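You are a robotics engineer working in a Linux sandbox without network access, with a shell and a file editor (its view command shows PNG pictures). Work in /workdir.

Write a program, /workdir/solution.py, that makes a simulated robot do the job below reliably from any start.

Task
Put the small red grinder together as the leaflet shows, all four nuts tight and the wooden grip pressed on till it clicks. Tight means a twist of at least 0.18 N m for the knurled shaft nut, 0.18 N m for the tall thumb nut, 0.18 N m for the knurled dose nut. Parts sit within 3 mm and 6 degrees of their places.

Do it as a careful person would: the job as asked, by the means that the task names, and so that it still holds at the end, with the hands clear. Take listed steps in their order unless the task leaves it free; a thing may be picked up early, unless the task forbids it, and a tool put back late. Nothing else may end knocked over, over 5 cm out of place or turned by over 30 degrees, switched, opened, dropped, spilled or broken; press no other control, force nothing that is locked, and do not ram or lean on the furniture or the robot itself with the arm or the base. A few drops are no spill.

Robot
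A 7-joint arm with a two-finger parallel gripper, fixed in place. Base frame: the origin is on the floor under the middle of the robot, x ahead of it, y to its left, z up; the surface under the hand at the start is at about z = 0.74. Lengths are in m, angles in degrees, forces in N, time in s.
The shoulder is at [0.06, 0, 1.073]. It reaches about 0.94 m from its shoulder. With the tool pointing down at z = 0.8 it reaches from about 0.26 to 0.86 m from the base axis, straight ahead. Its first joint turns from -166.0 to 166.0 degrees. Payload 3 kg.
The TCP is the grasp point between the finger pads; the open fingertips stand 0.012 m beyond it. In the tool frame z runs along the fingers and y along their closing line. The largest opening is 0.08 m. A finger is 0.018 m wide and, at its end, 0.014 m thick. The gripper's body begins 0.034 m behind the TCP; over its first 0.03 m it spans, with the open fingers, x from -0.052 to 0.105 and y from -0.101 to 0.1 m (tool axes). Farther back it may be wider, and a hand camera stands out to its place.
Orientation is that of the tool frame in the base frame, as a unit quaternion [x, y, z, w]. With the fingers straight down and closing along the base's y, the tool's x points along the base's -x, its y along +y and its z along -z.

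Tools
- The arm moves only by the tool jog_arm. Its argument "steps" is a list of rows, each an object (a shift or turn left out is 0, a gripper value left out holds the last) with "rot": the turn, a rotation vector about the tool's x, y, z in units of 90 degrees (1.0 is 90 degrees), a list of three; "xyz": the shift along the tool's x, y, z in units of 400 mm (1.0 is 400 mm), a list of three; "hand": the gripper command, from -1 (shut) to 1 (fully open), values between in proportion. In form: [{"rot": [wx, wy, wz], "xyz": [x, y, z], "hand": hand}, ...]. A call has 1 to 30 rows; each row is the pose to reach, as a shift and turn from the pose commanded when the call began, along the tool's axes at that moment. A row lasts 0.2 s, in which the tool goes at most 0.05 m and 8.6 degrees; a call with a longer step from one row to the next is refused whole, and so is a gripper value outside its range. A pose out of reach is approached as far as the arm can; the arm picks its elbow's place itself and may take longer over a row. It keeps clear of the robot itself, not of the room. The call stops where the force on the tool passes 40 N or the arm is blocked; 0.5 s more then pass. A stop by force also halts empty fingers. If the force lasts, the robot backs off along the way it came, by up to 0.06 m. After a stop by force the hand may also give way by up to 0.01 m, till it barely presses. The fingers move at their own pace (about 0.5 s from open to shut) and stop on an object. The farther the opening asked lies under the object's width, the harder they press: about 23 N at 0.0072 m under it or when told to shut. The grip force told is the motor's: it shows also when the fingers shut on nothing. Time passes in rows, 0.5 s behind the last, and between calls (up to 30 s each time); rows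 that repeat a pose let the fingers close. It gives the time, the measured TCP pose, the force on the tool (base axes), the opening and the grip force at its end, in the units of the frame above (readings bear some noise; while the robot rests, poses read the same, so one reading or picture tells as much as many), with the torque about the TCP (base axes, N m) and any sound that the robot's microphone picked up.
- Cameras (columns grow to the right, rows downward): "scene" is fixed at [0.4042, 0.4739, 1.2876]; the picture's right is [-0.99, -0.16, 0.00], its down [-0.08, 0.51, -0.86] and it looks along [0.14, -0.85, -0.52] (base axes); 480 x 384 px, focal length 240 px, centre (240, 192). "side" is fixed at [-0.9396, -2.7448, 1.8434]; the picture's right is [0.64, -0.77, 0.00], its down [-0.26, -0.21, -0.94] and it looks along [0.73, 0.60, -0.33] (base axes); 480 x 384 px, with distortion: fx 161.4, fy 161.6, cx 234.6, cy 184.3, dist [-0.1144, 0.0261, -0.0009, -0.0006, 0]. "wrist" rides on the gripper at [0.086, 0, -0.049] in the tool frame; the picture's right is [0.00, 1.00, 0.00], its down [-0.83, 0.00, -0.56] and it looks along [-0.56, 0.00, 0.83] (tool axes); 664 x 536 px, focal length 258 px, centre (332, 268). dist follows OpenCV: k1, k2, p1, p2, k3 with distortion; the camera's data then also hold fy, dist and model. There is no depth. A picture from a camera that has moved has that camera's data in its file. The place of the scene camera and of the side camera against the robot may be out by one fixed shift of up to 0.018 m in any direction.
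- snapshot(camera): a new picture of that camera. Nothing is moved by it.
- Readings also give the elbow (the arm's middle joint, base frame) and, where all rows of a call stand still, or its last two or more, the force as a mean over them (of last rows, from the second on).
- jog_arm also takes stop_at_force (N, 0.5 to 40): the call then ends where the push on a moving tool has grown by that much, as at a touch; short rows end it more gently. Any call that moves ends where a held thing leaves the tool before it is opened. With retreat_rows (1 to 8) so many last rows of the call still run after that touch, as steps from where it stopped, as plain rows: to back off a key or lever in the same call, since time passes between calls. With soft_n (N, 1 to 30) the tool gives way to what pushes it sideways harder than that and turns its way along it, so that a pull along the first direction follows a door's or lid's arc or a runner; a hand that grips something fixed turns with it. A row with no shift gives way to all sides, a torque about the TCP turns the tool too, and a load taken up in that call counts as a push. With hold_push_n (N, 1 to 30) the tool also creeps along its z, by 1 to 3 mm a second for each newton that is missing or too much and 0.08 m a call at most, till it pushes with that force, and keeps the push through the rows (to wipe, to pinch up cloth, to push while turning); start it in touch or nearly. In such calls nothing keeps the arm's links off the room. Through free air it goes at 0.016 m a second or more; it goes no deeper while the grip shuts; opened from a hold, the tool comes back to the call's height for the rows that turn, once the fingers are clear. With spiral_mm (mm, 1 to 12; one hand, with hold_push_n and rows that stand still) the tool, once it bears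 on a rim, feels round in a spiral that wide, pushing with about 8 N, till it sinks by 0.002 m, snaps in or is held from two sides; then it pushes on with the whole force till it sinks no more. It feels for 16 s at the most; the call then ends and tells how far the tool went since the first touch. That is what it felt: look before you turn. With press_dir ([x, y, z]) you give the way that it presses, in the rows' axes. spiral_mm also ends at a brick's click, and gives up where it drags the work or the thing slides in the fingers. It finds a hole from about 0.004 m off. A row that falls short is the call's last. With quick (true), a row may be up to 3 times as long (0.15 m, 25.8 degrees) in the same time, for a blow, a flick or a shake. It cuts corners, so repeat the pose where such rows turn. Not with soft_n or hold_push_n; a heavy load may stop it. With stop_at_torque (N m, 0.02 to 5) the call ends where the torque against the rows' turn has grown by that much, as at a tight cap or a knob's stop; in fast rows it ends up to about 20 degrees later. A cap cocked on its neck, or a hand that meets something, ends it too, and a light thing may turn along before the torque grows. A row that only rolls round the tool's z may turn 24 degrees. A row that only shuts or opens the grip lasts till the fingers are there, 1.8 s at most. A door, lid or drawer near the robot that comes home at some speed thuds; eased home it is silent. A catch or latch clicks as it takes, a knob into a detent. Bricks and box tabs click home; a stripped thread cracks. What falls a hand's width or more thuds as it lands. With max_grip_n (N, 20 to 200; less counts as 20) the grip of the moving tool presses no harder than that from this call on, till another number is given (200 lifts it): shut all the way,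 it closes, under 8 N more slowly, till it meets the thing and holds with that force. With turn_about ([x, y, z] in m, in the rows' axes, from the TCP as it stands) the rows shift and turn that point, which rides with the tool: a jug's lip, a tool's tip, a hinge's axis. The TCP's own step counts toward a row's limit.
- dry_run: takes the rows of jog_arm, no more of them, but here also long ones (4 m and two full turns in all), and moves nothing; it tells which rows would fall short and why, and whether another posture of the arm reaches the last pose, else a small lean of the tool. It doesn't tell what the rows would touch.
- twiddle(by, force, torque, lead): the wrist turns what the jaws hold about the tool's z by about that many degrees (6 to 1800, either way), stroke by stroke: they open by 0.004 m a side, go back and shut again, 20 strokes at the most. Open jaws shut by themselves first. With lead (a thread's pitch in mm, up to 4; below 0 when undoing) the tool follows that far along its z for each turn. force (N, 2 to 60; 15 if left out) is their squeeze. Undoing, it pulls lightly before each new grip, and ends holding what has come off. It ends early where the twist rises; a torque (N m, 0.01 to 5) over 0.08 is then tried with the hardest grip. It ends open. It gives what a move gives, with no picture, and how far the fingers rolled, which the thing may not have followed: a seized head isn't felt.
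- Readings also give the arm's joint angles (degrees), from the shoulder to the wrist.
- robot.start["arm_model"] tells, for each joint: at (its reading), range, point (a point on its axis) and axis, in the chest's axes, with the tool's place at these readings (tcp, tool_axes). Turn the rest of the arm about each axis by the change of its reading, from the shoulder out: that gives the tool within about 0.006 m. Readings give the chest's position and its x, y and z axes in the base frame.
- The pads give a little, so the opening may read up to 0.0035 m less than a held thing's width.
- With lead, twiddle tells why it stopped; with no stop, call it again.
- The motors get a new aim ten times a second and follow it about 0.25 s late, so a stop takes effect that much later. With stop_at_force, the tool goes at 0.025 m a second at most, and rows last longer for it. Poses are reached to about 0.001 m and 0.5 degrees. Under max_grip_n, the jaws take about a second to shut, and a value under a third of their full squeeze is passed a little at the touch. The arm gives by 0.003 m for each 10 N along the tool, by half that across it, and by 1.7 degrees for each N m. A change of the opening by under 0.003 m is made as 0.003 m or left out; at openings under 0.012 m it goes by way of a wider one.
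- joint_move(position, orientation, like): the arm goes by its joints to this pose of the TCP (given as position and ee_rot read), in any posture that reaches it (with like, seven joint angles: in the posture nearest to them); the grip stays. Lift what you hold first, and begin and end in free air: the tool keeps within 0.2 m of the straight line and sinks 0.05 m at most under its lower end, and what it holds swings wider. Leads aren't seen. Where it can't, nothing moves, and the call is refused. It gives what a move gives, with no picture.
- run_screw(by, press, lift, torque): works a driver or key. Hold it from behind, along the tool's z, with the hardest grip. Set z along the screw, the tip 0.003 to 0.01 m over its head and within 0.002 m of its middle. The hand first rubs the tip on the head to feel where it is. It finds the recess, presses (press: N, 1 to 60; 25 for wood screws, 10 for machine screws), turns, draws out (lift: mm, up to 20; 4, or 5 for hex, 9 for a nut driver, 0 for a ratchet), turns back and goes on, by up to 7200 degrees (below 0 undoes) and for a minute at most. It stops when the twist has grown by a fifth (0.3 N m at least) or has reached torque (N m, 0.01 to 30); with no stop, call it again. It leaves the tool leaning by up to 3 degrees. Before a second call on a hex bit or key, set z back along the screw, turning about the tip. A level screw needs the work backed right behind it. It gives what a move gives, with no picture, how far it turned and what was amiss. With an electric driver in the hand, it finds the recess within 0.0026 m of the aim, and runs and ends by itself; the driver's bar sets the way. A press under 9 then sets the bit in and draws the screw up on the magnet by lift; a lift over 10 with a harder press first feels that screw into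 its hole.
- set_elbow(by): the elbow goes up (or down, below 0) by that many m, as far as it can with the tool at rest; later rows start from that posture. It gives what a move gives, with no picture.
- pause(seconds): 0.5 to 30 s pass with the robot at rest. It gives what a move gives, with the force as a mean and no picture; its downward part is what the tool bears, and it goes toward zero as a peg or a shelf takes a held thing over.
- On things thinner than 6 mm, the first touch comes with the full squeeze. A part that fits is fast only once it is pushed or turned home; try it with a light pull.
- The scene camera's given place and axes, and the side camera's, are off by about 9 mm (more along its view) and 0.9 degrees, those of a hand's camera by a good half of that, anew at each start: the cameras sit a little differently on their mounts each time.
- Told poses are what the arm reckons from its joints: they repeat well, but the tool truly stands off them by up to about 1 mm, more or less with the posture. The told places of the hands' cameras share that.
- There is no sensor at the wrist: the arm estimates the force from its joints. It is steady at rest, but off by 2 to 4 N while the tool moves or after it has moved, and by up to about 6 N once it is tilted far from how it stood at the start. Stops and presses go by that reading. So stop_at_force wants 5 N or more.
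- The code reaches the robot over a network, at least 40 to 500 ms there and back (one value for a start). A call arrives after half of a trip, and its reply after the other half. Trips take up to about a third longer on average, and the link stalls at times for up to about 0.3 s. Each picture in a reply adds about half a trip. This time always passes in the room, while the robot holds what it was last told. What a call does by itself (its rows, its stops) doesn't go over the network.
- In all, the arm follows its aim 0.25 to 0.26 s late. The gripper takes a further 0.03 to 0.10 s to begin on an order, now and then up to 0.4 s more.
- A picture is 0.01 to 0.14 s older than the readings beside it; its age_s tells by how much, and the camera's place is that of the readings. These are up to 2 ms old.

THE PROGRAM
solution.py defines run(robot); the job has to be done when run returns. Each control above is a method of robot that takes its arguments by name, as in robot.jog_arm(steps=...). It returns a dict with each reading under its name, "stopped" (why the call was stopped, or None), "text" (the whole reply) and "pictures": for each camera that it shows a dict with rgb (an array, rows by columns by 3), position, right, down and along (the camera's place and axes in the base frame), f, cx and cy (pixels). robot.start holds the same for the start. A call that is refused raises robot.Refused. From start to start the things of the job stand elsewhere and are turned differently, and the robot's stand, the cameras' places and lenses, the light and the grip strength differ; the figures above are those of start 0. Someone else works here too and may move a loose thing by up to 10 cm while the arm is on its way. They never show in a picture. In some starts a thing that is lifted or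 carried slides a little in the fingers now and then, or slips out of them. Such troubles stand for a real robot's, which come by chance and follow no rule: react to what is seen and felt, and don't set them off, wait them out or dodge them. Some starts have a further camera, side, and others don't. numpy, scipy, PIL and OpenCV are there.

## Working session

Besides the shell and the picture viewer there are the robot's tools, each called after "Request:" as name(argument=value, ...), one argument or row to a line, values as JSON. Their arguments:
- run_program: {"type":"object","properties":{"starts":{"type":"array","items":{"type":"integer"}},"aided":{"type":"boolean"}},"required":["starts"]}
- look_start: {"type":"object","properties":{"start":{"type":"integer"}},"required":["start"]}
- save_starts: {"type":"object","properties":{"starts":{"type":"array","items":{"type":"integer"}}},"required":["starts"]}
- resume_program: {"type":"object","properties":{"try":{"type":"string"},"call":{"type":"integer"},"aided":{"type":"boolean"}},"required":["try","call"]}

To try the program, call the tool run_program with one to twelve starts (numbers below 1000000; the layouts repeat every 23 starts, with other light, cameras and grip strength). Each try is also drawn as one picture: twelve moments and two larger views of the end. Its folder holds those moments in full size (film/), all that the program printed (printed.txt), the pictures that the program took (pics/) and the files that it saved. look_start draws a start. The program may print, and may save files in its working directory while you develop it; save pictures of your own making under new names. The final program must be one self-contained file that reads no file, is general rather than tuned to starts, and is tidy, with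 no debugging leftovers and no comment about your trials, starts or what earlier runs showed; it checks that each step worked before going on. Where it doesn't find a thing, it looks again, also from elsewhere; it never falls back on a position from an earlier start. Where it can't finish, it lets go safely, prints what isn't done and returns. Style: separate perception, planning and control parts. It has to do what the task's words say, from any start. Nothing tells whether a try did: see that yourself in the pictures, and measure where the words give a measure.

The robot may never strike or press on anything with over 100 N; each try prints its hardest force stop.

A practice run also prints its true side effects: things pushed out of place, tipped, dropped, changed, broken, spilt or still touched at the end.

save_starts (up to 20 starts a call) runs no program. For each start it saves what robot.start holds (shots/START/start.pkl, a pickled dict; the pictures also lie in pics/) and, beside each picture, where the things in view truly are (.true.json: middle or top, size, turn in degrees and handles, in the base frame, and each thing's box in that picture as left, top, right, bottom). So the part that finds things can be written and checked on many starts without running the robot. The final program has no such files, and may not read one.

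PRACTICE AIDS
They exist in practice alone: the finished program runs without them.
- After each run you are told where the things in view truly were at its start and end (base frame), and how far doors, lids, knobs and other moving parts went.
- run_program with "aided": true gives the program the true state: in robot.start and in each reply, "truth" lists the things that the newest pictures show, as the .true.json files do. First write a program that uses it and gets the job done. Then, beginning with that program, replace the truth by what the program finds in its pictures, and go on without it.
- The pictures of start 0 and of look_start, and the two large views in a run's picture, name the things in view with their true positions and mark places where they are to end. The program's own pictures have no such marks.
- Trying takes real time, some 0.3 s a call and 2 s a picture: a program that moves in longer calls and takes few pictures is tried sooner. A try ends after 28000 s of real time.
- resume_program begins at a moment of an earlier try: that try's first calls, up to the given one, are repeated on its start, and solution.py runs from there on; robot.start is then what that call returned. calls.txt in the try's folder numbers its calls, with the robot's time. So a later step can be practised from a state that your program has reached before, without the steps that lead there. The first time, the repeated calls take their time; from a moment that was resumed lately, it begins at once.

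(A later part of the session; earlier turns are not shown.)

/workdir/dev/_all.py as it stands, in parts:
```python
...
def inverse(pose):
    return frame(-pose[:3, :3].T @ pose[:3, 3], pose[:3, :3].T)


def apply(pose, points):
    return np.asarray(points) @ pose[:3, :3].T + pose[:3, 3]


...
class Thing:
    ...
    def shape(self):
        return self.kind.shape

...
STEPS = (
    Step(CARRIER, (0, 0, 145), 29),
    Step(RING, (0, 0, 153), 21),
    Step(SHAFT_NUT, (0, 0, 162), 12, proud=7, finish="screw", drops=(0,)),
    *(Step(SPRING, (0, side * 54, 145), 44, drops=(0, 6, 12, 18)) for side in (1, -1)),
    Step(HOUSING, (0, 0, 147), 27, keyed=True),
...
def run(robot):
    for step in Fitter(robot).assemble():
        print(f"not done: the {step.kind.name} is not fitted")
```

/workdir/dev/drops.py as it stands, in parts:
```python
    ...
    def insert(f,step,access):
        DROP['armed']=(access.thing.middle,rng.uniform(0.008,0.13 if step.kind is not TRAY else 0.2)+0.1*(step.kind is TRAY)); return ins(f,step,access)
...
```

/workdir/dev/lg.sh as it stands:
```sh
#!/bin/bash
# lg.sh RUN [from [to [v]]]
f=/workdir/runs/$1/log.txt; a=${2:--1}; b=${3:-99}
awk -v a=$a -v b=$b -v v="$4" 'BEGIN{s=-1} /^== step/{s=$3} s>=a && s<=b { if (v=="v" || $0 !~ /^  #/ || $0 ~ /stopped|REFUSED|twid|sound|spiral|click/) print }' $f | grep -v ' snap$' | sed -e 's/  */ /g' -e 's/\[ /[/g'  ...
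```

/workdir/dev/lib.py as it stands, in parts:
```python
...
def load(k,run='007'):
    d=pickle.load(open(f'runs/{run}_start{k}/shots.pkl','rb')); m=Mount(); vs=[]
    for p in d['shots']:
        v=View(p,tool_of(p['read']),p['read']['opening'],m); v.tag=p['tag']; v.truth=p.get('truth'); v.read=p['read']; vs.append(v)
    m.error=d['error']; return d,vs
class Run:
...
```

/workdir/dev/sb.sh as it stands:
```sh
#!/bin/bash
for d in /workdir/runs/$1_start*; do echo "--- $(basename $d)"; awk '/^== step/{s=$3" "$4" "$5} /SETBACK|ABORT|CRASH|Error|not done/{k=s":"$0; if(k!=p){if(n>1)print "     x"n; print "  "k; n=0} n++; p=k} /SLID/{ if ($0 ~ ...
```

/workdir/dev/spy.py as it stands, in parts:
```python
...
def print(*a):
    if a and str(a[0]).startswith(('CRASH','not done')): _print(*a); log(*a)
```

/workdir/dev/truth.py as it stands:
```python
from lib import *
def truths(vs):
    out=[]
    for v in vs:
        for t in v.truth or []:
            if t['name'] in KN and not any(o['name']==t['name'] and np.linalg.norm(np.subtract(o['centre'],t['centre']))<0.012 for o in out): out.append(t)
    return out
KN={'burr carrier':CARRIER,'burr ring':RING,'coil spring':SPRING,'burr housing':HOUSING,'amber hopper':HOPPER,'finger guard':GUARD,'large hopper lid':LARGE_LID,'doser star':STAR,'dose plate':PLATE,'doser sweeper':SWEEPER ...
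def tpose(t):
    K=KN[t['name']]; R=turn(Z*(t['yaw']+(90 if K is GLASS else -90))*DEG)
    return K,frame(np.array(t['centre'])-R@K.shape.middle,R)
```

Request:
run_program(
  starts=[46,47,48,49,50,51,52,53,54,55,56,57],
  aided=true,
)

```text
start 46: the program ran to its end; ended at 959 s after 540 calls; force stops 0; side effects: none; picture: runs/016_start46/film.png
truly, at the start (base frame, m): burr carrier middle [0.608, -0.125, 0.747], turned 149.0 degrees; burr ring middle [0.589, 0.141, 0.744], turned 45.0 degrees; coil spring middle [0.636, -0.221, 0.747], turned 136.0 degrees; coil spring middle [0.673, 0.119, 0.747], turned -70.0 degrees; burr housing middle [0.786, 0.099, 0.765], turned -153.0 degrees; amber hopper middle [0.663, -0.304, 0.789], turned -133.0 degrees; finger guard middle [0.83, -0.153, 0.778], turned -142.0 degrees; large hopper lid middle [0.498, -0.509, 0.755], turned 138.0 degrees; doser star middle [0.447, -0.035, 0.75], turned 35.0 degrees; dose plate middle [0.332, -0.395, 0.747], turned -131.0 degrees; doser glass middle [0.322, -0.662, 0.779], turned 105.0 degrees; small doser lid middle [0.057, -0.482, 0.755], turned -107.0 degrees; grounds tray middle [0.258, -0.302, 0.748], turned -132.0 degrees; knurled shaft nut middle [0.788, -0.249, 0.747], turned 52.0 degrees; tall thumb nut middle [0.562, -0.184, 0.752], turned 13.0 degrees; tall thumb nut middle [0.63, 0.19, 0.751], turned -114.0 degrees
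truly, at the end (base frame, m):

start 47: the program ran to its end; ended at 1876 s after 725 calls; force stops 0; side effects: deca plate on the floor; picture: runs/016_start47/film.png
truly, at the start (base frame, m): burr carrier middle [0.497, 0.696, 0.747], turned -40.0 degrees; burr ring middle [0.309, 0.453, 0.744], turned 27.0 degrees; burr housing middle [0.229, 0.678, 0.765], turned -153.0 degrees; amber hopper middle [0.39, 0.554, 0.789], turned 46.0 degrees; finger guard middle [0.211, 0.818, 0.778], turned 54.0 degrees; large hopper lid middle [0.67, 0.395, 0.755], turned -46.0 degrees; doser star middle [0.54, 0.068, 0.75], turned 124.0 degrees; dose plate middle [0.565, 0.608, 0.747], turned 1.0 degrees; doser sweeper middle [0.596, 0.252, 0.746], turned -161.0 degrees; doser glass middle [0.742, 0.297, 0.779], turned -37.0 degrees; small doser lid middle [0.681, 0.1, 0.755], turned -134.0 degrees; grounds tray middle [0.487, 0.183, 0.748], turned 137.0 degrees; knurled shaft nut middle [0.011, 0.626, 0.747], turned -139.0 degrees; tall thumb nut middle [0.107, 0.467, 0.753], turned 23.0 degrees; tall thumb nut middle [0.244, 0.463, 0.753], turned 147.0 degrees; knurled dose nut middle [0.718, 0.004, 0.749], turned -174.0 degrees
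truly, at the end (base frame, m): burr housing middle [0.499, 0.457, 0.912], turned -45.0 degrees; amber hopper middle [0.39, 0.554, 0.789], turned 46.0 degrees; finger guard middle [0.211, 0.818, 0.778], turned 54.0 degrees; dose plate middle [0.058, 0.253, 0.028], turned -75.0 degrees; tall thumb nut middle [0.537, 0.418, 0.932], turned -11.0 degrees; tall thumb nut middle [0.46, 0.494, 0.932], turned -34.0 degrees; wooden lever grip middle [0.191, 0.634, 0.751], turned 109.0 degrees

start 48: the program ran to its end; ended at 2166 s after 885 calls; force stops 0; side effects: none; picture: runs/016_start48/film.png
truly, at the start (base frame, m): burr carrier middle [0.465, 0.543, 0.747], turned -65.0 degrees; burr ring middle [0.179, 0.741, 0.744], turned 167.0 degrees; burr housing middle [0.067, 0.78, 0.765], turned 52.0 degrees; amber hopper middle [0.333, 0.612, 0.789], turned -111.0 degrees; finger guard middle [0.211, 0.531, 0.778], turned 122.0 degrees; large hopper lid middle [0.551, 0.385, 0.755], turned 54.0 degrees; doser star middle [0.413, 0.323, 0.75], turned -8.0 degrees; dose plate middle [0.503, 0.221, 0.747], turned 162.0 degrees; doser sweeper middle [0.562, 0.177, 0.746], turned 44.0 degrees; doser glass middle [0.638, 0.258, 0.779], turned -113.0 degrees; small doser lid middle [0.629, 0.051, 0.755], turned 68.0 degrees; grounds tray middle [0.345, 0.152, 0.748], turned -127.0 degrees; knurled shaft nut middle [0.16, 0.586, 0.747], turned 160.0 degrees; tall thumb nut middle [0.283, 0.707, 0.753], turned -1.0 degrees; tall thumb nut middle [0.104, 0.497, 0.759], turned 63.0 degrees; knurled dose nut middle [0.144, 0.329, 0.749], turned 5.0 degrees
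truly, at the end (base frame, m): burr ring middle [0.357, 0.457, 0.897], turned 122.0 degrees; coil spring middle [0.319, 0.494, 0.896], turned -79.0 degrees; coil spring middle [0.396, 0.418, 0.896], turned 100.0 degrees; burr housing middle [0.357, 0.456, 0.912], turned -46.0 degrees; amber hopper middle [0.412, 0.624, 0.782], turned -53.0 degrees; finger guard middle [0.239, 0.526, 0.778], turned 120.0 degrees; large hopper lid middle [0.436, 0.261, 0.76], turned -58.0 degrees; doser star middle [0.278, 0.377, 0.85], turned -164.0 degrees; dose plate middle [0.278, 0.377, 0.867], turned -22.0 degrees; doser sweeper middle [0.278, 0.377, 0.88], turned -45.0 degrees; doser glass middle [0.277, 0.375, 0.879], turned -45.0 degrees; small doser lid middle [0.401, 0.334, 0.76], turned 86.0 degrees; grounds tray middle [0.344, 0.152, 0.748], turned -127.0 degrees; knurled shaft nut middle [0.357, 0.456, 0.909], turned 144.0 degrees; tall thumb nut middle [0.395, 0.418, 0.932], turned 0.0 degrees; tall thumb nut middle [0.319, 0.494, 0.932], turned 107.0 degrees
not done wooden grip

start 49: the program ran to its end; ended at 1749 s after 721 calls; force stops 0; side effects: none; picture: runs/016_start49/film.png
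truly, at the start (base frame, m): burr carrier middle [0.624, 0.549, 0.747], turned -81.0 degrees; burr ring middle [0.695, 0.317, 0.744], turned 70.0 degrees; coil spring middle [0.707, 0.609, 0.751], turned 88.0 degrees; coil spring middle [0.37, 0.487, 0.751], turned 145.0 degrees; burr housing middle [0.555, 0.423, 0.765], turned -178.0 degrees; amber hopper middle [0.531, 0.312, 0.789], turned 179.0 degrees; finger guard middle [0.76, 0.477, 0.778], turned -52.0 degrees; large hopper lid middle [0.676, -0.038, 0.755], turned -61.0 degrees; doser star middle [0.772, 0.168, 0.75], turned 106.0 degrees; dose plate middle [0.528, -0.126, 0.747], turned 129.0 degrees; doser sweeper middle [0.525, -0.275, 0.746], turned 86.0 degrees; doser glass middle [0.668, -0.271, 0.779], turned -115.0 degrees; small doser lid middle [0.418, -0.292, 0.755], turned -139.0 degrees; grounds tray middle [0.475, 0.014, 0.748], turned 115.0 degrees; knurled shaft nut middle [0.45, 0.626, 0.747], turned 10.0 degrees; tall thumb nut middle [0.44, 0.584, 0.751], turned -81.0 degrees
truly, at the end (base frame, m): burr housing middle [0.626, 0.17, 0.912], turned -90.0 degrees; amber hopper middle [0.573, -0.07, 0.789], turned 116.0 degrees; finger guard middle [0.76, 0.477, 0.778], turned -52.0 degrees; large hopper lid middle [0.678, -0.038, 0.755], turned -62.0 degrees; doser star middle [0.532, 0.163, 0.873], turned -52.0 degrees; dose plate middle [0.393, -0.014, 0.756], turned 59.0 degrees; doser sweeper middle [0.512, -0.152, 0.751], turned 180.0 degrees; doser glass middle [0.572, 0.048, 0.779], turned -51.0 degrees; small doser lid middle [0.418, -0.292, 0.755], turned -139.0 degrees; grounds tray middle [0.474, 0.002, 0.748], turned 119.0 degrees; tall thumb nut middle [0.625, 0.116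, 0.932], turned -19.0 degrees; knurled dose nut middle [0.514, 0.085, 0.753], turned 4.0 degrees; wooden lever grip middle [0.531, 0.44, 0.751], turned 103.0 degrees; leaflet middle [0.951, 0.29, 0.873], turned 90.0 degrees

start 50: the program ran to its end; ended at 1769 s after 697 calls; force stops 0; side effects: none; picture: runs/016_start50/film.png
truly, at the start (base frame, m): burr carrier middle [0.294, 0.535, 0.747], turned -133.0 degrees; burr ring middle [-0.055, 0.674, 0.744], turned -1.0 degrees; coil spring middle [0.165, 0.703, 0.751], turned 121.0 degrees; coil spring middle [0.221, 0.734, 0.751], turned 178.0 degrees; burr housing middle [0.18, 0.605, 0.765], turned -117.0 degrees; amber hopper middle [0.494, 0.578, 0.789], turned 104.0 degrees; finger guard middle [0.4, 0.686, 0.778], turned -53.0 degrees; large hopper lid middle [0.568, 0.347, 0.755], turned 36.0 degrees; doser star middle [0.477, 0.279, 0.75], turned -45.0 degrees; dose plate middle [0.619, 0.226, 0.747], turned -61.0 degrees; doser sweeper middle [0.523, 0.164, 0.746], turned 65.0 degrees; doser glass middle [0.726, 0.175, 0.779], turned 137.0 degrees; small doser lid middle [0.675, 0.0, 0.755], turned 33.0 degrees; grounds tray middle [0.41, 0.194, 0.748], turned -47.0 degrees; knurled shaft nut middle [0.302, 0.74, 0.747], turned 37.0 degrees; tall thumb nut middle [0.015, 0.62, 0.753], turned 174.0 degrees
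truly, at the end (base frame, m): coil spring middle [0.39, 0.495, 0.896], turned 95.0 degrees; burr housing middle [0.428, 0.456, 0.912], turned -45.0 degrees; amber hopper middle [0.494, 0.578, 0.789], turned 104.0 degrees; large hopper lid middle [0.572, 0.35, 0.755], turned 37.0 degrees; doser star middle [0.533, 0.295, 0.752], turned 93.0 degrees; dose plate middle [0.465, 0.339, 0.747], turned 35.0 degrees; doser glass middle [0.488, 0.244, 0.781], turned -128.0 degrees; small doser lid middle [0.675, 0.0, 0.755], turned 33.0 degrees; grounds tray middle [0.405, 0.191, 0.748], turned -47.0 degrees; tall thumb nut middle [0.466, 0.418, 0.932], turned 3.0 degrees; tall thumb nut middle [0.389, 0.494, 0.932], turned 23.0 degrees; knurled dose nut middle [0.639, 0.128, 0.753], turned -134.0 degrees; wooden lever grip middle [0.213, 0.428, 0.751], turned 83.0 degrees; leaflet middle [0.573, 0.772, 0.873], turned 135.0 degrees

start 51: the program ran to its end; ended at 780 s after 416 calls; force stops 0; side effects: none; picture: runs/016_start51/film.png
truly, at the start (base frame, m): burr carrier middle [0.208, 0.34, 0.747], turned -10.0 degrees; burr ring middle [0.52, 0.561, 0.744], turned 136.0 degrees; burr housing middle [0.157, 0.7, 0.765], turned 94.0 degrees; amber hopper middle [0.349, 0.554, 0.79], turned 141.0 degrees; finger guard middle [0.381, 0.74, 0.778], turned -5.0 degrees; large hopper lid middle [0.592, 0.374, 0.755], turned 152.0 degrees; doser star middle [0.502, 0.255, 0.75], turned -62.0 degrees; dose plate middle [0.566, 0.18, 0.747], turned -56.0 degrees; doser sweeper middle [0.825, 0.221, 0.746], turned -70.0 degrees; doser glass middle [0.725, 0.277, 0.779], turned 148.0 degrees; small doser lid middle [0.691, 0.022, 0.755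], turned -140.0 degrees; grounds tray middle [0.435, 0.15, 0.748], turned -45.0 degrees; knurled shaft nut middle [-0.053, 0.694, 0.747], turned 3.0 degrees; tall thumb nut middle [0.047, 0.655, 0.753], turned 40.0 degrees; tall thumb nut middle [0.212, 0.51, 0.753], turned 134.0 degrees; knurled dose nut middle [0.583, 0.08, 0.749], turned 20.0 degrees
truly, at the end (base frame, m): burr carrier middle [0.3, 0.467, 0.756], turned -44.0 degrees; burr ring middle [0.519, 0.559, 0.744], turned 135.0 degrees; coil spring middle [0.383, 0.546, 0.76], turned -83.0 degrees; coil spring middle [0.25, 0.458, 0.747], turned -61.0 degrees; burr housing middle [0.388, 0.506, 0.904], turned -40.0 degrees; amber hopper middle [0.359, 0.55, 0.781], turned 158.0 degrees; large hopper lid middle [0.592, 0.374, 0.755], turned 152.0 degrees; doser star middle [0.502, 0.255, 0.75], turned -62.0 degrees; dose plate middle [0.566, 0.18, 0.747], turned -56.0 degrees; doser sweeper middle [0.825, 0.221, 0.746], turned -70.0 degrees; doser glass middle [0.725, 0.277, 0.779], turned 148.0 degrees; small doser lid middle [0.691, 0.022, 0.755], turned -140.0 degrees; knurled shaft nut middle [0.381, 0.566, 0.754], turned -161.0 degrees; tall thumb nut middle [0.047, 0.655, 0.753], turned 40.0 degrees; tall thumb nut middle [0.206, 0.509, 0.751], turned -164.0 degrees; knurled dose nut middle [0.583, 0.08, 0.749], turned 20.0 degrees

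start 52: the program ran to its end; ended at 868 s after 434 calls; force stops 0; side effects: none; picture: runs/016_start52/film.png
truly, at the start (base frame, m): burr carrier middle [0.482, 0.058, 0.747], turned 43.0 degrees; coil spring middle [0.574, 0.364, 0.751], turned -16.0 degrees; coil spring middle [0.71, 0.181, 0.751], turned -145.0 degrees; burr housing middle [0.778, 0.457, 0.765], turned -179.0 degrees; amber hopper middle [0.811, 0.161, 0.789], turned -2.0 degrees; finger guard middle [0.792, 0.321, 0.778], turned 42.0 degrees; large hopper lid middle [0.867, -0.014, 0.755], turned 104.0 degrees; doser star middle [0.672, -0.137, 0.75], turned -63.0 degrees; dose plate middle [0.471, -0.255, 0.747], turned -6.0 degrees; doser sweeper middle [0.778, -0.125, 0.746], turned -161.0 degrees; doser glass middle [0.765, -0.296, 0.779], turned 137.0 degrees; small doser lid middle [0.565, -0.308, 0.755], turned 6.0 degrees; grounds tray middle [0.532, -0.145, 0.748], turned -101.0 degrees; knurled shaft nut middle [0.689, 0.265, 0.747], turned 117.0 degrees; tall thumb nut middle [0.552, 0.16, 0.753], turned -179.0 degrees; knurled dose nut middle [0.489, -0.025, 0.749], turned 178.0 degrees
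truly, at the end (base frame, m): 
truly, parts that move: brown carton back top flap turns from 90 (shut) to 0 (open) degrees: 0 at the start, 0 to 0 on the way, 0 at the end

start 53: the program ran to its end; ended at 1761 s after 665 calls; force stops 0; side effects: deca glass on the floor; picture: runs/016_start53/film.png
truly, at the start (base frame, m): burr carrier middle [0.571, 0.487, 0.747], turned 19.0 degrees; burr ring middle [0.792, 0.37, 0.744], turned 167.0 degrees; coil spring middle [0.353, 0.307, 0.751], turned 141.0 degrees; coil spring middle [0.479, 0.328, 0.751], turned 173.0 degrees; burr housing middle [0.487, 0.625, 0.765], turned 140.0 degrees; amber hopper middle [0.655, 0.32, 0.792], turned -90.0 degrees; finger guard middle [0.771, 0.181, 0.778], turned -88.0 degrees; large hopper lid middle [0.68, -0.032, 0.755], turned -27.0 degrees; doser star middle [0.537, -0.02, 0.75], turned -85.0 degrees; dose plate middle [0.611, -0.357, 0.747], turned -8.0 degrees; doser sweeper middle [0.563, -0.224, 0.746], turned -9.0 degrees; doser glass middle [0.699, -0.186, 0.779], turned 124.0 degrees; small doser lid middle [0.51, -0.397, 0.755], turned 4.0 degrees; grounds tray middle [0.425, -0.073, 0.748], turned -88.0 degrees; knurled shaft nut middle [0.803, 0.296, 0.747], turned -126.0 degrees; tall thumb nut middle [0.717, 0.415, 0.753], turned -61.0 degrees
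truly, at the end (base frame, m): burr carrier middle [0.624, 0.119, 0.892], turned -25.0 degrees; burr ring middle [0.625, 0.12, 0.897], turned -53.0 degrees; coil spring middle [0.625, 0.174, 0.896], turned 150.0 degrees; burr housing middle [0.626, 0.12, 0.912], turned -90.0 degrees; amber hopper middle [0.655, 0.32, 0.792], turned -90.0 degrees; finger guard middle [0.771, 0.181, 0.778], turned -88.0 degrees; doser star middle [0.567, -0.049, 0.75], turned 49.0 degrees; dose plate middle [0.46, -0.003, 0.747], turned 68.0 degrees; doser glass middle [-0.203, -0.031, 0.045], turned 56.0 degrees; small doser lid middle [0.51, -0.397, 0.755], turned 4.0 degrees; grounds tray middle [0.408, -0.096, 0.748], turned -96.0 degrees; tall thumb nut middle [0.625, 0.066, 0.932], turned -40.0 degrees; tall thumb nut middle [0.625, 0.174, 0.932], turned -50.0 degrees; wooden lever grip middle [0.536, -0.066, 0.751], turned -48.0 degrees

start 54: the program ran to its end; ended at 582 s after 324 calls; force stops 0; side effects: none; picture: runs/016_start54/film.png
truly, at the start (base frame, m): burr carrier middle [0.299, 0.773, 0.747], turned -10.0 degrees; burr ring middle [-0.074, 0.627, 0.744], turned -40.0 degrees; coil spring middle [0.304, 0.516, 0.751], turned -101.0 degrees; burr housing middle [0.199, 0.693, 0.765], turned 23.0 degrees; amber hopper middle [0.367, 0.605, 0.79], turned 34.0 degrees; finger guard middle [0.227, 0.496, 0.778], turned -117.0 degrees; large hopper lid middle [0.661, 0.29, 0.755], turned -147.0 degrees; doser star middle [0.546, 0.525, 0.75], turned -47.0 degrees; dose plate middle [0.629, -0.033, 0.747], turned -128.0 degrees; doser sweeper middle [0.598, 0.172, 0.746], turned -3.0 degrees; doser glass middle [0.705, 0.103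, 0.779], turned 163.0 degrees; small doser lid middle [0.537, 0.066, 0.755], turned -65.0 degrees; grounds tray middle [0.414, 0.215, 0.748], turned -52.0 degrees; knurled shaft nut middle [0.156, 0.583, 0.747], turned 43.0 degrees; tall thumb nut middle [0.179, 0.362, 0.751], turned 27.0 degrees; tall thumb nut middle [0.082, 0.761, 0.753], turned -51.0 degrees
truly, at the end (base frame, m): burr carrier middle [0.655, 0.757, 0.75], turned -78.0 degrees; burr ring middle [0.329, 0.531, 0.744], turned -81.0 degrees; coil spring middle [0.302, 0.514, 0.751], turned -104.0 degrees; coil spring middle [0.409, 0.56, 0.751], turned -125.0 degrees; burr housing middle [0.382, 0.501, 0.904], turned -32.0 degrees; amber hopper middle [-0.057, 0.681, 0.789], turned 95.0 degrees; finger guard middle [0.227, 0.496, 0.778], turned -117.0 degrees; large hopper lid middle [0.661, 0.29, 0.755], turned -147.0 degrees; doser star middle [0.546, 0.525, 0.75], turned -47.0 degrees; dose plate middle [0.629, -0.033, 0.747], turned -128.0 degrees; doser sweeper middle [0.598, 0.172, 0.746], turned -3.0 degrees; doser glass middle [0.705, 0.103, 0.779], turned 163.0 degrees; small doser lid middle [0.537, 0.066, 0.755], turned -65.0 degrees; grounds tray middle [0.414, 0.215, 0.748], turned -52.0 degrees; knurled shaft nut middle [0.329, 0.531, 0.757], turned 46.0 degrees; tall thumb nut middle [0.179, 0.362, 0.751], turned 27.0 degrees

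start 55: the program ran to its end; ended at 1963 s after 713 calls; force stops 0; side effects: deca glass on the floor; picture: runs/016_start55/film.png
truly, at the start (base frame, m): burr carrier middle [0.257, 0.364, 0.747], turned 60.0 degrees; burr ring middle [0.418, 0.581, 0.744], turned 33.0 degrees; coil spring middle [0.385, 0.644, 0.751], turned -159.0 degrees; coil spring middle [0.536, 0.604, 0.751], turned -165.0 degrees; burr housing middle [0.436, 0.738, 0.765], turned -88.0 degrees; amber hopper middle [0.466, 0.399, 0.789], turned -61.0 degrees; finger guard middle [0.622, 0.688, 0.778], turned -61.0 degrees; large hopper lid middle [0.478, 0.08, 0.755], turned -1.0 degrees; doser star middle [0.639, 0.228, 0.75], turned 170.0 degrees; dose plate middle [0.388, -0.041, 0.747], turned 172.0 degrees; doser sweeper middle [0.545, 0.173, 0.746], turned -169.0 degrees; doser glass middle [0.528, -0.143, 0.779], turned 27.0 degrees; small doser lid middle [0.332, -0.2, 0.755], turned -142.0 degrees; grounds tray middle [0.3, 0.106, 0.748], turned -89.0 degrees; knurled shaft nut middle [0.279, 0.736, 0.747], turned 1.0 degrees; tall thumb nut middle [0.211, 0.196, 0.753], turned 177.0 degrees
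truly, at the end (base frame, m): amber hopper middle [0.466, 0.399, 0.789], turned -61.0 degrees; large hopper lid middle [0.532, 0.05, 0.755], turned -14.0 degrees; dose plate middle [0.313, -0.015, 0.747], turned -156.0 degrees; small doser lid middle [0.332, -0.2, 0.755], turned -142.0 degrees; grounds tray middle [0.3, 0.106, 0.748], turned -89.0 degrees; knurled dose nut middle [0.427, 0.173, 0.749], turned 53.0 degrees; wooden lever grip middle [0.549, -0.102, 0.751], turned -178.0 degrees; leaflet middle [0.768, -0.053, 0.873], turned -87.0 degrees

start 56: the program ran to its end; ended at 1593 s after 666 calls; force stops 0; side effects: deca star on the floor; deca dose on the floor; picture: runs/016_start56/film.png
truly, at the start (base frame, m): burr carrier middle [0.582, 0.559, 0.747], turned 109.0 degrees; burr ring middle [0.35, 0.412, 0.744], turned 155.0 degrees; coil spring middle [0.451, 0.45, 0.751], turned 72.0 degrees; burr housing middle [0.363, 0.804, 0.765], turned -115.0 degrees; amber hopper middle [0.478, 0.659, 0.789], turned -160.0 degrees; finger guard middle [0.194, 0.596, 0.778], turned -113.0 degrees; large hopper lid middle [0.757, 0.287, 0.755], turned 8.0 degrees; doser star middle [0.353, 0.269, 0.75], turned 15.0 degrees; dose plate middle [0.672, 0.182, 0.747], turned 108.0 degrees; doser sweeper middle [0.779, 0.092, 0.746], turned 121.0 degrees; doser glass middle [0.86, 0.136, 0.779], turned -35.0 degrees; small doser lid middle [0.757, -0.065, 0.755], turned -125.0 degrees; grounds tray middle [0.523, 0.142, 0.748], turned 118.0 degrees; knurled shaft nut middle [0.407, 0.472, 0.747], turned 114.0 degrees; tall thumb nut middle [0.353, 0.534, 0.753], turned -1.0 degrees; tall thumb nut middle [0.296, 0.468, 0.753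], turned -73.0 degrees
truly, at the end (base frame, m):

start 57: the program ran to its end; ended at 914 s after 473 calls; force stops 0; side effects: deca bell is still touched; picture: runs/016_start57/film.png
truly, at the start (base frame, m): burr carrier middle [0.188, 0.731, 0.747], turned 160.0 degrees; burr ring middle [0.109, 0.655, 0.744], turned 96.0 degrees; coil spring middle [0.204, 0.374, 0.751], turned 118.0 degrees; coil spring middle [0.205, 0.662, 0.751], turned 59.0 degrees; burr housing middle [0.026, 0.784, 0.765], turned 48.0 degrees; amber hopper middle [0.375, 0.665, 0.789], turned 134.0 degrees; finger guard middle [0.269, 0.802, 0.778], turned 93.0 degrees; large hopper lid middle [0.627, 0.387, 0.755], turned -26.0 degrees; doser star middle [0.288, 0.227, 0.75], turned -98.0 degrees; dose plate middle [0.577, 0.218, 0.747], turned 43.0 degrees; doser sweeper middle [0.57, 0.126, 0.746], turned -136.0 degrees; doser glass middle [0.77, 0.168, 0.779], turned 54.0 degrees; small doser lid middle [0.611, 0.043, 0.755], turned -109.0 degrees; grounds tray middle [0.447, 0.27, 0.748], turned -49.0 degrees; knurled shaft nut middle [-0.02, 0.537, 0.747], turned 17.0 degrees; tall thumb nut middle [0.252, 0.529, 0.753], turned -119.0 degrees
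truly, at the end (base frame, m):
```

```bash
cd /workdir && cat > dev/t_samples.py <<'E'
from truth import *
def samples(tag='016'):
    for d in sorted(glob.glob(f'runs/{tag}_start*')):
        if not os.path.exists(d+'/samples.pkl'): continue
        r=Run(os.path.basename(d))
        for s in pickle.load(open(d+'/samples.pkl','rb')):
            kind=STEPS[s['step']].kind; ns=[n for n in r.numbers if s['first']<n<=s['last']]
            known=[apply(p,KINDS[n].shape.middle) for n,p,l in s['state']['things'] if n==kind.name]
            T=[t for x in r.t['replies'] if x[1]=='snapshot' and x[0] in ns for t in x[3].get('truth') or [] if KN.get(t['name']) is kind and all(np.linalg.norm(k-t['centre'])>0.015 for k in known)]
            yield r,s,kind,ns,(T[0] if T else None)
import _all
KINDS={k.name:k for k in vars(_all).values() if isinstance(k,Kind)}
if __name__=='__main__':
    for i,(r,s,kind,ns,t) in enumerate(samples(*sys.argv[1:])):
        B=lambda p:np.round(apply(inverse(r.body),p)*1000).astype(int)
        print(i,r.run[-2:],f'{kind.name:13s}','drop',B(s['at']),len(ns),'->',t and (B(t['centre']),t.get('tilt'),int(np.linalg.norm((B(t['centre'])-B(s['at']))[:2]))))
E
python3 dev/t_samples.py; dev/sb.sh 016 | grep -v "has slipped" | cut -c1-120
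```

```text
0 46 burr carrier  drop [  9 -47 209] 8 -> None
1 46 burr ring     drop [ 14 -50 210] 8 -> None
2 46 shaft nut     drop [-43 -37 207] 8 -> None
3 46 spring        drop [ 19 -63 215] 8 -> None
4 46 burr housing  drop [-10 -33 208] 8 -> None
5 47 doser star    drop [126  90 172] 8 -> (array([144, 125,  12]), 165, 39)
6 47 dose plate    drop [106 -24 199] 8 -> (array([ 455, -166, -712]), 60, 376)
7 47 sweeper       drop [ 94  25 198] 8 -> (array([ -3, 250,   6]), 0, 245)
8 47 dose nut      drop [ 93  62 174] 8 -> (array([86, 89,  9]), 0, 27)
9 47 doser glass   drop [ 44  57 234] 8 -> (array([164, 303,  41]), 90, 273)
10 48 wooden grip   drop [ 77  17 203] 8 -> None
11 48 small lid     drop [ 70  78 228] 8 -> (array([ 50, 118,  20]), 7, 44)
12 48 hopper        drop [-49 -60 231] 8 -> (array([-113,    7,   41]), 61, 92)
13 48 finger guard  drop [  30 -117  198] 8 -> (array([  34, -133,   38]), 0, 16)
14 48 large lid     drop [-18  25 244] 8 -> (array([ 81, 193,  20]), 7, 195)
15 48 grounds tray  drop [208 197  52] 8 -> (array([223, 206,   8]), 0, 17)
16 49 doser star    drop [ 81  -1 216] 8 -> (array([ 93,   7, 133]), 90, 14)
17 49 dose plate    drop [111  35 194] 8 -> (array([230, 183,  16]), 19, 189)
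18 49 sweeper       drop [ 97  30 196] 8 -> (array([112, 322,  11]), 90, 292)
19 49 dose nut      drop [ 93  61 170] 8 -> None
20 49 doser glass   drop [ 50  65 232] 8 -> (array([ 53, 122,  39]), 0, 57)
21 50 doser star    drop [ 94  70 192] 8 -> (array([ 57, 189,  11]), 177, 124)
22 50 dose plate    drop [ 67  84 185] 8 -> (array([ 57, 108,   7]), 0, 26)
23 50 sweeper       drop [112   0 193] 8 -> (array([ 33, 132,   8]), 169, 153)
24 50 dose nut      drop [101  31 185] 8 -> (array([103, 218,  13]), 90, 187)
25 50 doser glass   drop [ 99  22 201] 8 -> (array([109, 191,  41]), 90, 169)
26 50 wooden grip   drop [125 -16 250] 8 -> None
27 51 burr carrier  drop [ 28 -20 210] 8 -> (array([ 83, -98,  16]), 19, 95)
28 51 burr ring     drop [-125  -16  181] 8 -> (array([-137,   -9,    4]), 0, 13)
29 51 shaft nut     drop [  0   0 206] 8 -> (array([ -44, -111,   14]), 14, 119)
30 51 spring        drop [-43 -30 183] 8 -> (array([-32, -95,  20]), 99, 65)
31 51 spring        drop [  75 -133  152] 8 -> (array([ 125, -127,    7]), 90, 50)
32 51 burr housing  drop [ -5 -17 206] 8 -> (array([ -7, -64, 164]), 22, 47)
33 52 burr carrier  drop [ 95 -23 197] 8 -> None
34 52 shaft nut     drop [  1 -64 209] 8 -> None
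35 52 spring        drop [ 10 -43 209] 8 -> None
36 52 spring        drop [  13 -149  146] 8 -> None
37 52 burr housing  drop [  0   0 211] 8 -> None
38 53 doser star    drop [101  86 151] 8 -> None
39 53 dose plate    drop [112   0 196] 8 -> None
40 53 sweeper       drop [ 71  88 190] 8 -> None
41 53 dose nut      drop [112   0 183] 8 -> (array([ 56, 127,  13]), 90, 138)
42 53 doser glass   drop [ 47  70 232] 8 -> (array([ 647,  325, -695]), 90, 651)
43 53 wooden grip   drop [112  90 179] 8 -> None
44 54 burr carrier  drop [-42 -49 210] 8 -> (array([-373,  -56,   10]), 180, 331)
45 54 burr ring     drop [  4 -69 209] 8 -> (array([  13, -121,    6]), 4, 52)
46 54 shaft nut     drop [ 11 -68 209] 8 -> (array([  18, -123,   17]), 34, 55)
47 54 spring        drop [-30 -69 209] 8 -> (array([-59, -88,  11]), 0, 34)
48 54 burr housing  drop [  0   0 206] 8 -> (array([  1, -64, 164]), 23, 64)
49 55 doser star    drop [ 38  -7 232] 8 -> (array([ 16,  -7, 207]), 0, 22)
50 55 dose plate    drop [ 94  28 197] 8 -> (array([162, 285,   7]), 0, 265)
51 55 dose nut      drop [ 73  53 196] 8 -> (array([48, 97,  9]), 0, 50)
52 55 doser glass   drop [ 92  17 222] 8 -> (array([1156,  -50, -699]), 90, 1066)
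53 56 doser star    drop [204 -48 127] 8 -> None
54 56 dose plate    drop [ 98  30 197] 8 -> None
55 56 sweeper       drop [ 68  90 188] 8 -> None
56 56 dose nut      drop [112   0 185] 8 -> None
57 56 doser glass   drop [ 20  83 233] 8 -> None
58 56 wooden grip   drop [ 98   7 239] 8 -> None
59 57 shaft nut     drop [  0   0 203] 8 -> None
60 57 spring        drop [ -9  21 209] 8 -> None
61 57 spring        drop [ 21 -64 210] 8 -> None
62 57 burr housing  drop [-33 -95 210] 8 -> None
--- 016_start46
 4 spring drop: SETBACK something is not where it was
 x4
--- 016_start47
--- 016_start48
 19 recheck wooden: SETBACK the wooden grip is not to be seen
 x4
 19 recheck small: SETBACK the small lid is not to be seen
 x4
 19 recheck large: SETBACK the large lid is not to be seen
 x4
 19 recheck large:not done wooden grip
--- 016_start49
 11 dose nut: SETBACK the dose nut is not where it was
 11 dose nut: SETBACK something is not where it was
--- 016_start50
 2 shaft nut: SETBACK the shaft nut is not where it was
 2 shaft nut: SETBACK something is not where it was
--- 016_start51
 5 burr housing: SETBACK something is not where it was
--- 016_start52
 1 burr ring: SETBACK something is not where it was
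--- 016_start53
 10 sweeper drop: SETBACK something is not where it was
--- 016_start54
--- 016_start55
 10 sweeper drop: SETBACK something is not where it was
--- 016_start56
 1 burr ring: SETBACK something is not where it was
 4 spring : SETBACK the spring is not where it was
--- 016_start57
 3 spring drop: SETBACK something is not where it was
 6 thumb nut: SETBACK something is in the way to the thumb nut
 6 thumb nut: SETBACK something is not where it was
 6 thumb nut: SETBACK something is in the way to the thumb nut
 6 thumb nut: SETBACK the arm was stopped on its way
 7 thumb nut: SETBACK the arm was stopped on its way
 x4
```

```bash
cd /workdir && W=200 dev/lg.sh 016_start46 0 0 v | head -40; python3 - <<'E'
import sys; sys.path.insert(0,'dev')
from t_samples import *
S=list(samples()); r,s,kind,ns,t=S[0]
for x in r.t['replies']:
    if x[1]=='snapshot' and x[0] in ns: print(x[0],[t['name'] for t in x[3].get('truth') or []])
E
```

```text
== step 0 burr carrier drop
 #63 [10] t133 [86.6 -170.6 135.2] l1 F[0.6 -1.2 -2.7] o80.1 g0 q[-12 16 1 131 -1 33 50]
 #66 [27] t141 [29.4 -160.9 174.] l0 F[0.4 0.4 -2.7] o80.1 g0 q[-32 18 18 120 -8 43 -110]
 #67 [2] t142 [29. -160.3 134.6] l0 F[0.7 -0.1 -2.] o80.1 g0 q[-34 23 19 121 -11 39 -108]
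 plan 0s burr carrier direct 1.9 [c0.1 lean1 w24 o37 at[56.4 -171. 7.8] q[-13 34 0 122 1 24 -110]] -> [c1.0 lean0 w24 o37 at[1.5 0. 152.5] q[-32 14 0 128 0 39 -27]]
 #70 [1] h37 t145 [29.2 -160.4 134.2] l0 F[0.6 0.4 -1.6] o36.5 g0 q[-34 23 19 121 -11 38 -108]
 #71 [1] t146 [55.2 -170. 132.4] l1 F[2.4 -0.6 -1.2] o36.5 g0 q[-32 20 19 125 -10 36 -103]
 #72 [16, 8] t150 [54.3 -170.1 52.3] l1 F[1.1 -1.2 -2.1] o36.5 g0 q[-29 31 15 123 -15 28 -100]
 confirm burr carrier True s0.56 n3 d[-0. 0.1 -0.1] r[0.1 -0.1 0.5] TRUTH off[0.7 -1.5 -0.6] tilt0 yaw-76
 #75 [1] t153 [55.2 -169.5 44.8] l0 F[1.1 -0.2 -1.1] o36.5 g0 q[-29 32 14 123 -16 26 -99]
 #76 [8, 6.0] t156 [54.8 -169.5 21.8] l1 F[1.9 0.4 -1.1] o36.5 g0 q[-28 35 14 122 -17 25 -100]
 #77 [1] h0 t157 [54.8 -169.5 21.9] l1 F[1.7 0.3 -1.] o22.7 g29 q[-28 35 14 122 -17 24 -100]
 grip burr carrier s0.43 n431 o22.7 d[-0.2 0.1 -0.1] r[-0. 0.2 1.7] TRUTH off[0.7 -1.3 0.3] tilt0 yaw-76
 #80 [7, 12] t160 [55.4 -170.1 46.7] l1 F[1.4 -0.5 -3.1] o22.7 g29 q[-30 32 15 123 -16 27 -100]
 #81 [18] t165 [7.8 -34.4 231.4] l0 F[1.4 -1.1 -2.4] o32.6 g0 q[-35 7 8 125 -1 47 -44] heard: thud
 #82 [2, 30] t166 [7.9 -34.6 231.2] l0 F[1.4 -1.1 -2.4] o32.6 g0 q[-35 7 8 125 -1 47 -44]
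 INJECTED drop at [9.4 -46.7 209.1]
 #83 [1] h0 t167 [7.9 -34.6 231.2] l0 F[1.4 -1.1 -2.5] o0.0 g22 q[-35 7 8 125 -1 47 -44]
 SETBACK the burr carrier has slipped
 #84 [1] h80 t168 [7.9 -34.6 231.2] l0 F[1.4 -1. -2.5] o79.9 g0 q[-35 7 8 125 -1 47 -44]
 #85 [9] t171 [91.9 -32.6 215.7] l1 F[2.5 0.6 -3.] o79.9 g0 q[-32 -4 7 142 0 41 15]
 #88 [26] t179 [-65.4 -59.9 214.5] l1 F[-1.2 1.8 -2.9] o79.9 g0 q[-44 22 18 108 -8 52 -162]
 #91 [30] t187 [10. -108.4 233.7] l1 F[0.5 0.2 -1.5] o79.9 g0 q[-19 11 -2 119 -1 50 25]
 #92 [11] t190 [40. -121.3 235.3] l0 F[0.1 0.6 -1.3] o79.9 g0 q[-11 7 -7 124 1 48 102]
 #93 [1] t191 [41.5 -121.1 214.9] l1 F[0. 0.4 -0.8] o79.9 g0 q[-11 9 -7 126 0 45 102]
 #96 [9] t195 [139. -4.5 212.3] l1 F[-1.3 -0.5 -0.5] o79.9 g0 q[-16 -12 -11 152 -4 40 36]
 #99 [15] t201 [91.7 78. 200.6] l13 F[0.9 0.3 -1.6] o79.9 g0 q[-6 -7 -36 148 14 37 -93]
 #102 [18] t207 [53. -26.3 213.4] l1 F[0.8 0.9 -1.6] o79.9 g0 q[2 3 -30 135 1 44 -188]
 #105 [13] t212 [-30.9 77.9 225.9] l25 F[0.5 -1.1 -2.] o79.9 g0 q[-14 25 -34 103 26 80 -159]
 #106 set_[0.01] t213 [-30.8 78.4 226.1] l25 F[1.4 -1.2 -1.9] o79.9 g0 q[-21 23 -27 103 23 79 -157]
 #107 [1] t214 [-31.3 78.2 206.3] l25 F[-1.4 1.1 -2.5] o79.9 g0 q[-21 25 -26 104 24 77 -158]
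 #110 [25] t221 [138.7 10.9 245.9] l1 F[0.4 -0.3 -1.4] o79.9 g0 q[-9 -18 -20 151 -9 46 18]
 #111 [1] t222 [136.9 11.5 213.8] l0 F[-0.3 0.4 -1.] o79.9 g0 q[-9 -14 -21 152 -8 40 17]
87 []
90 []
95 []
98 []
101 []
104 []
109 []
113 []
```

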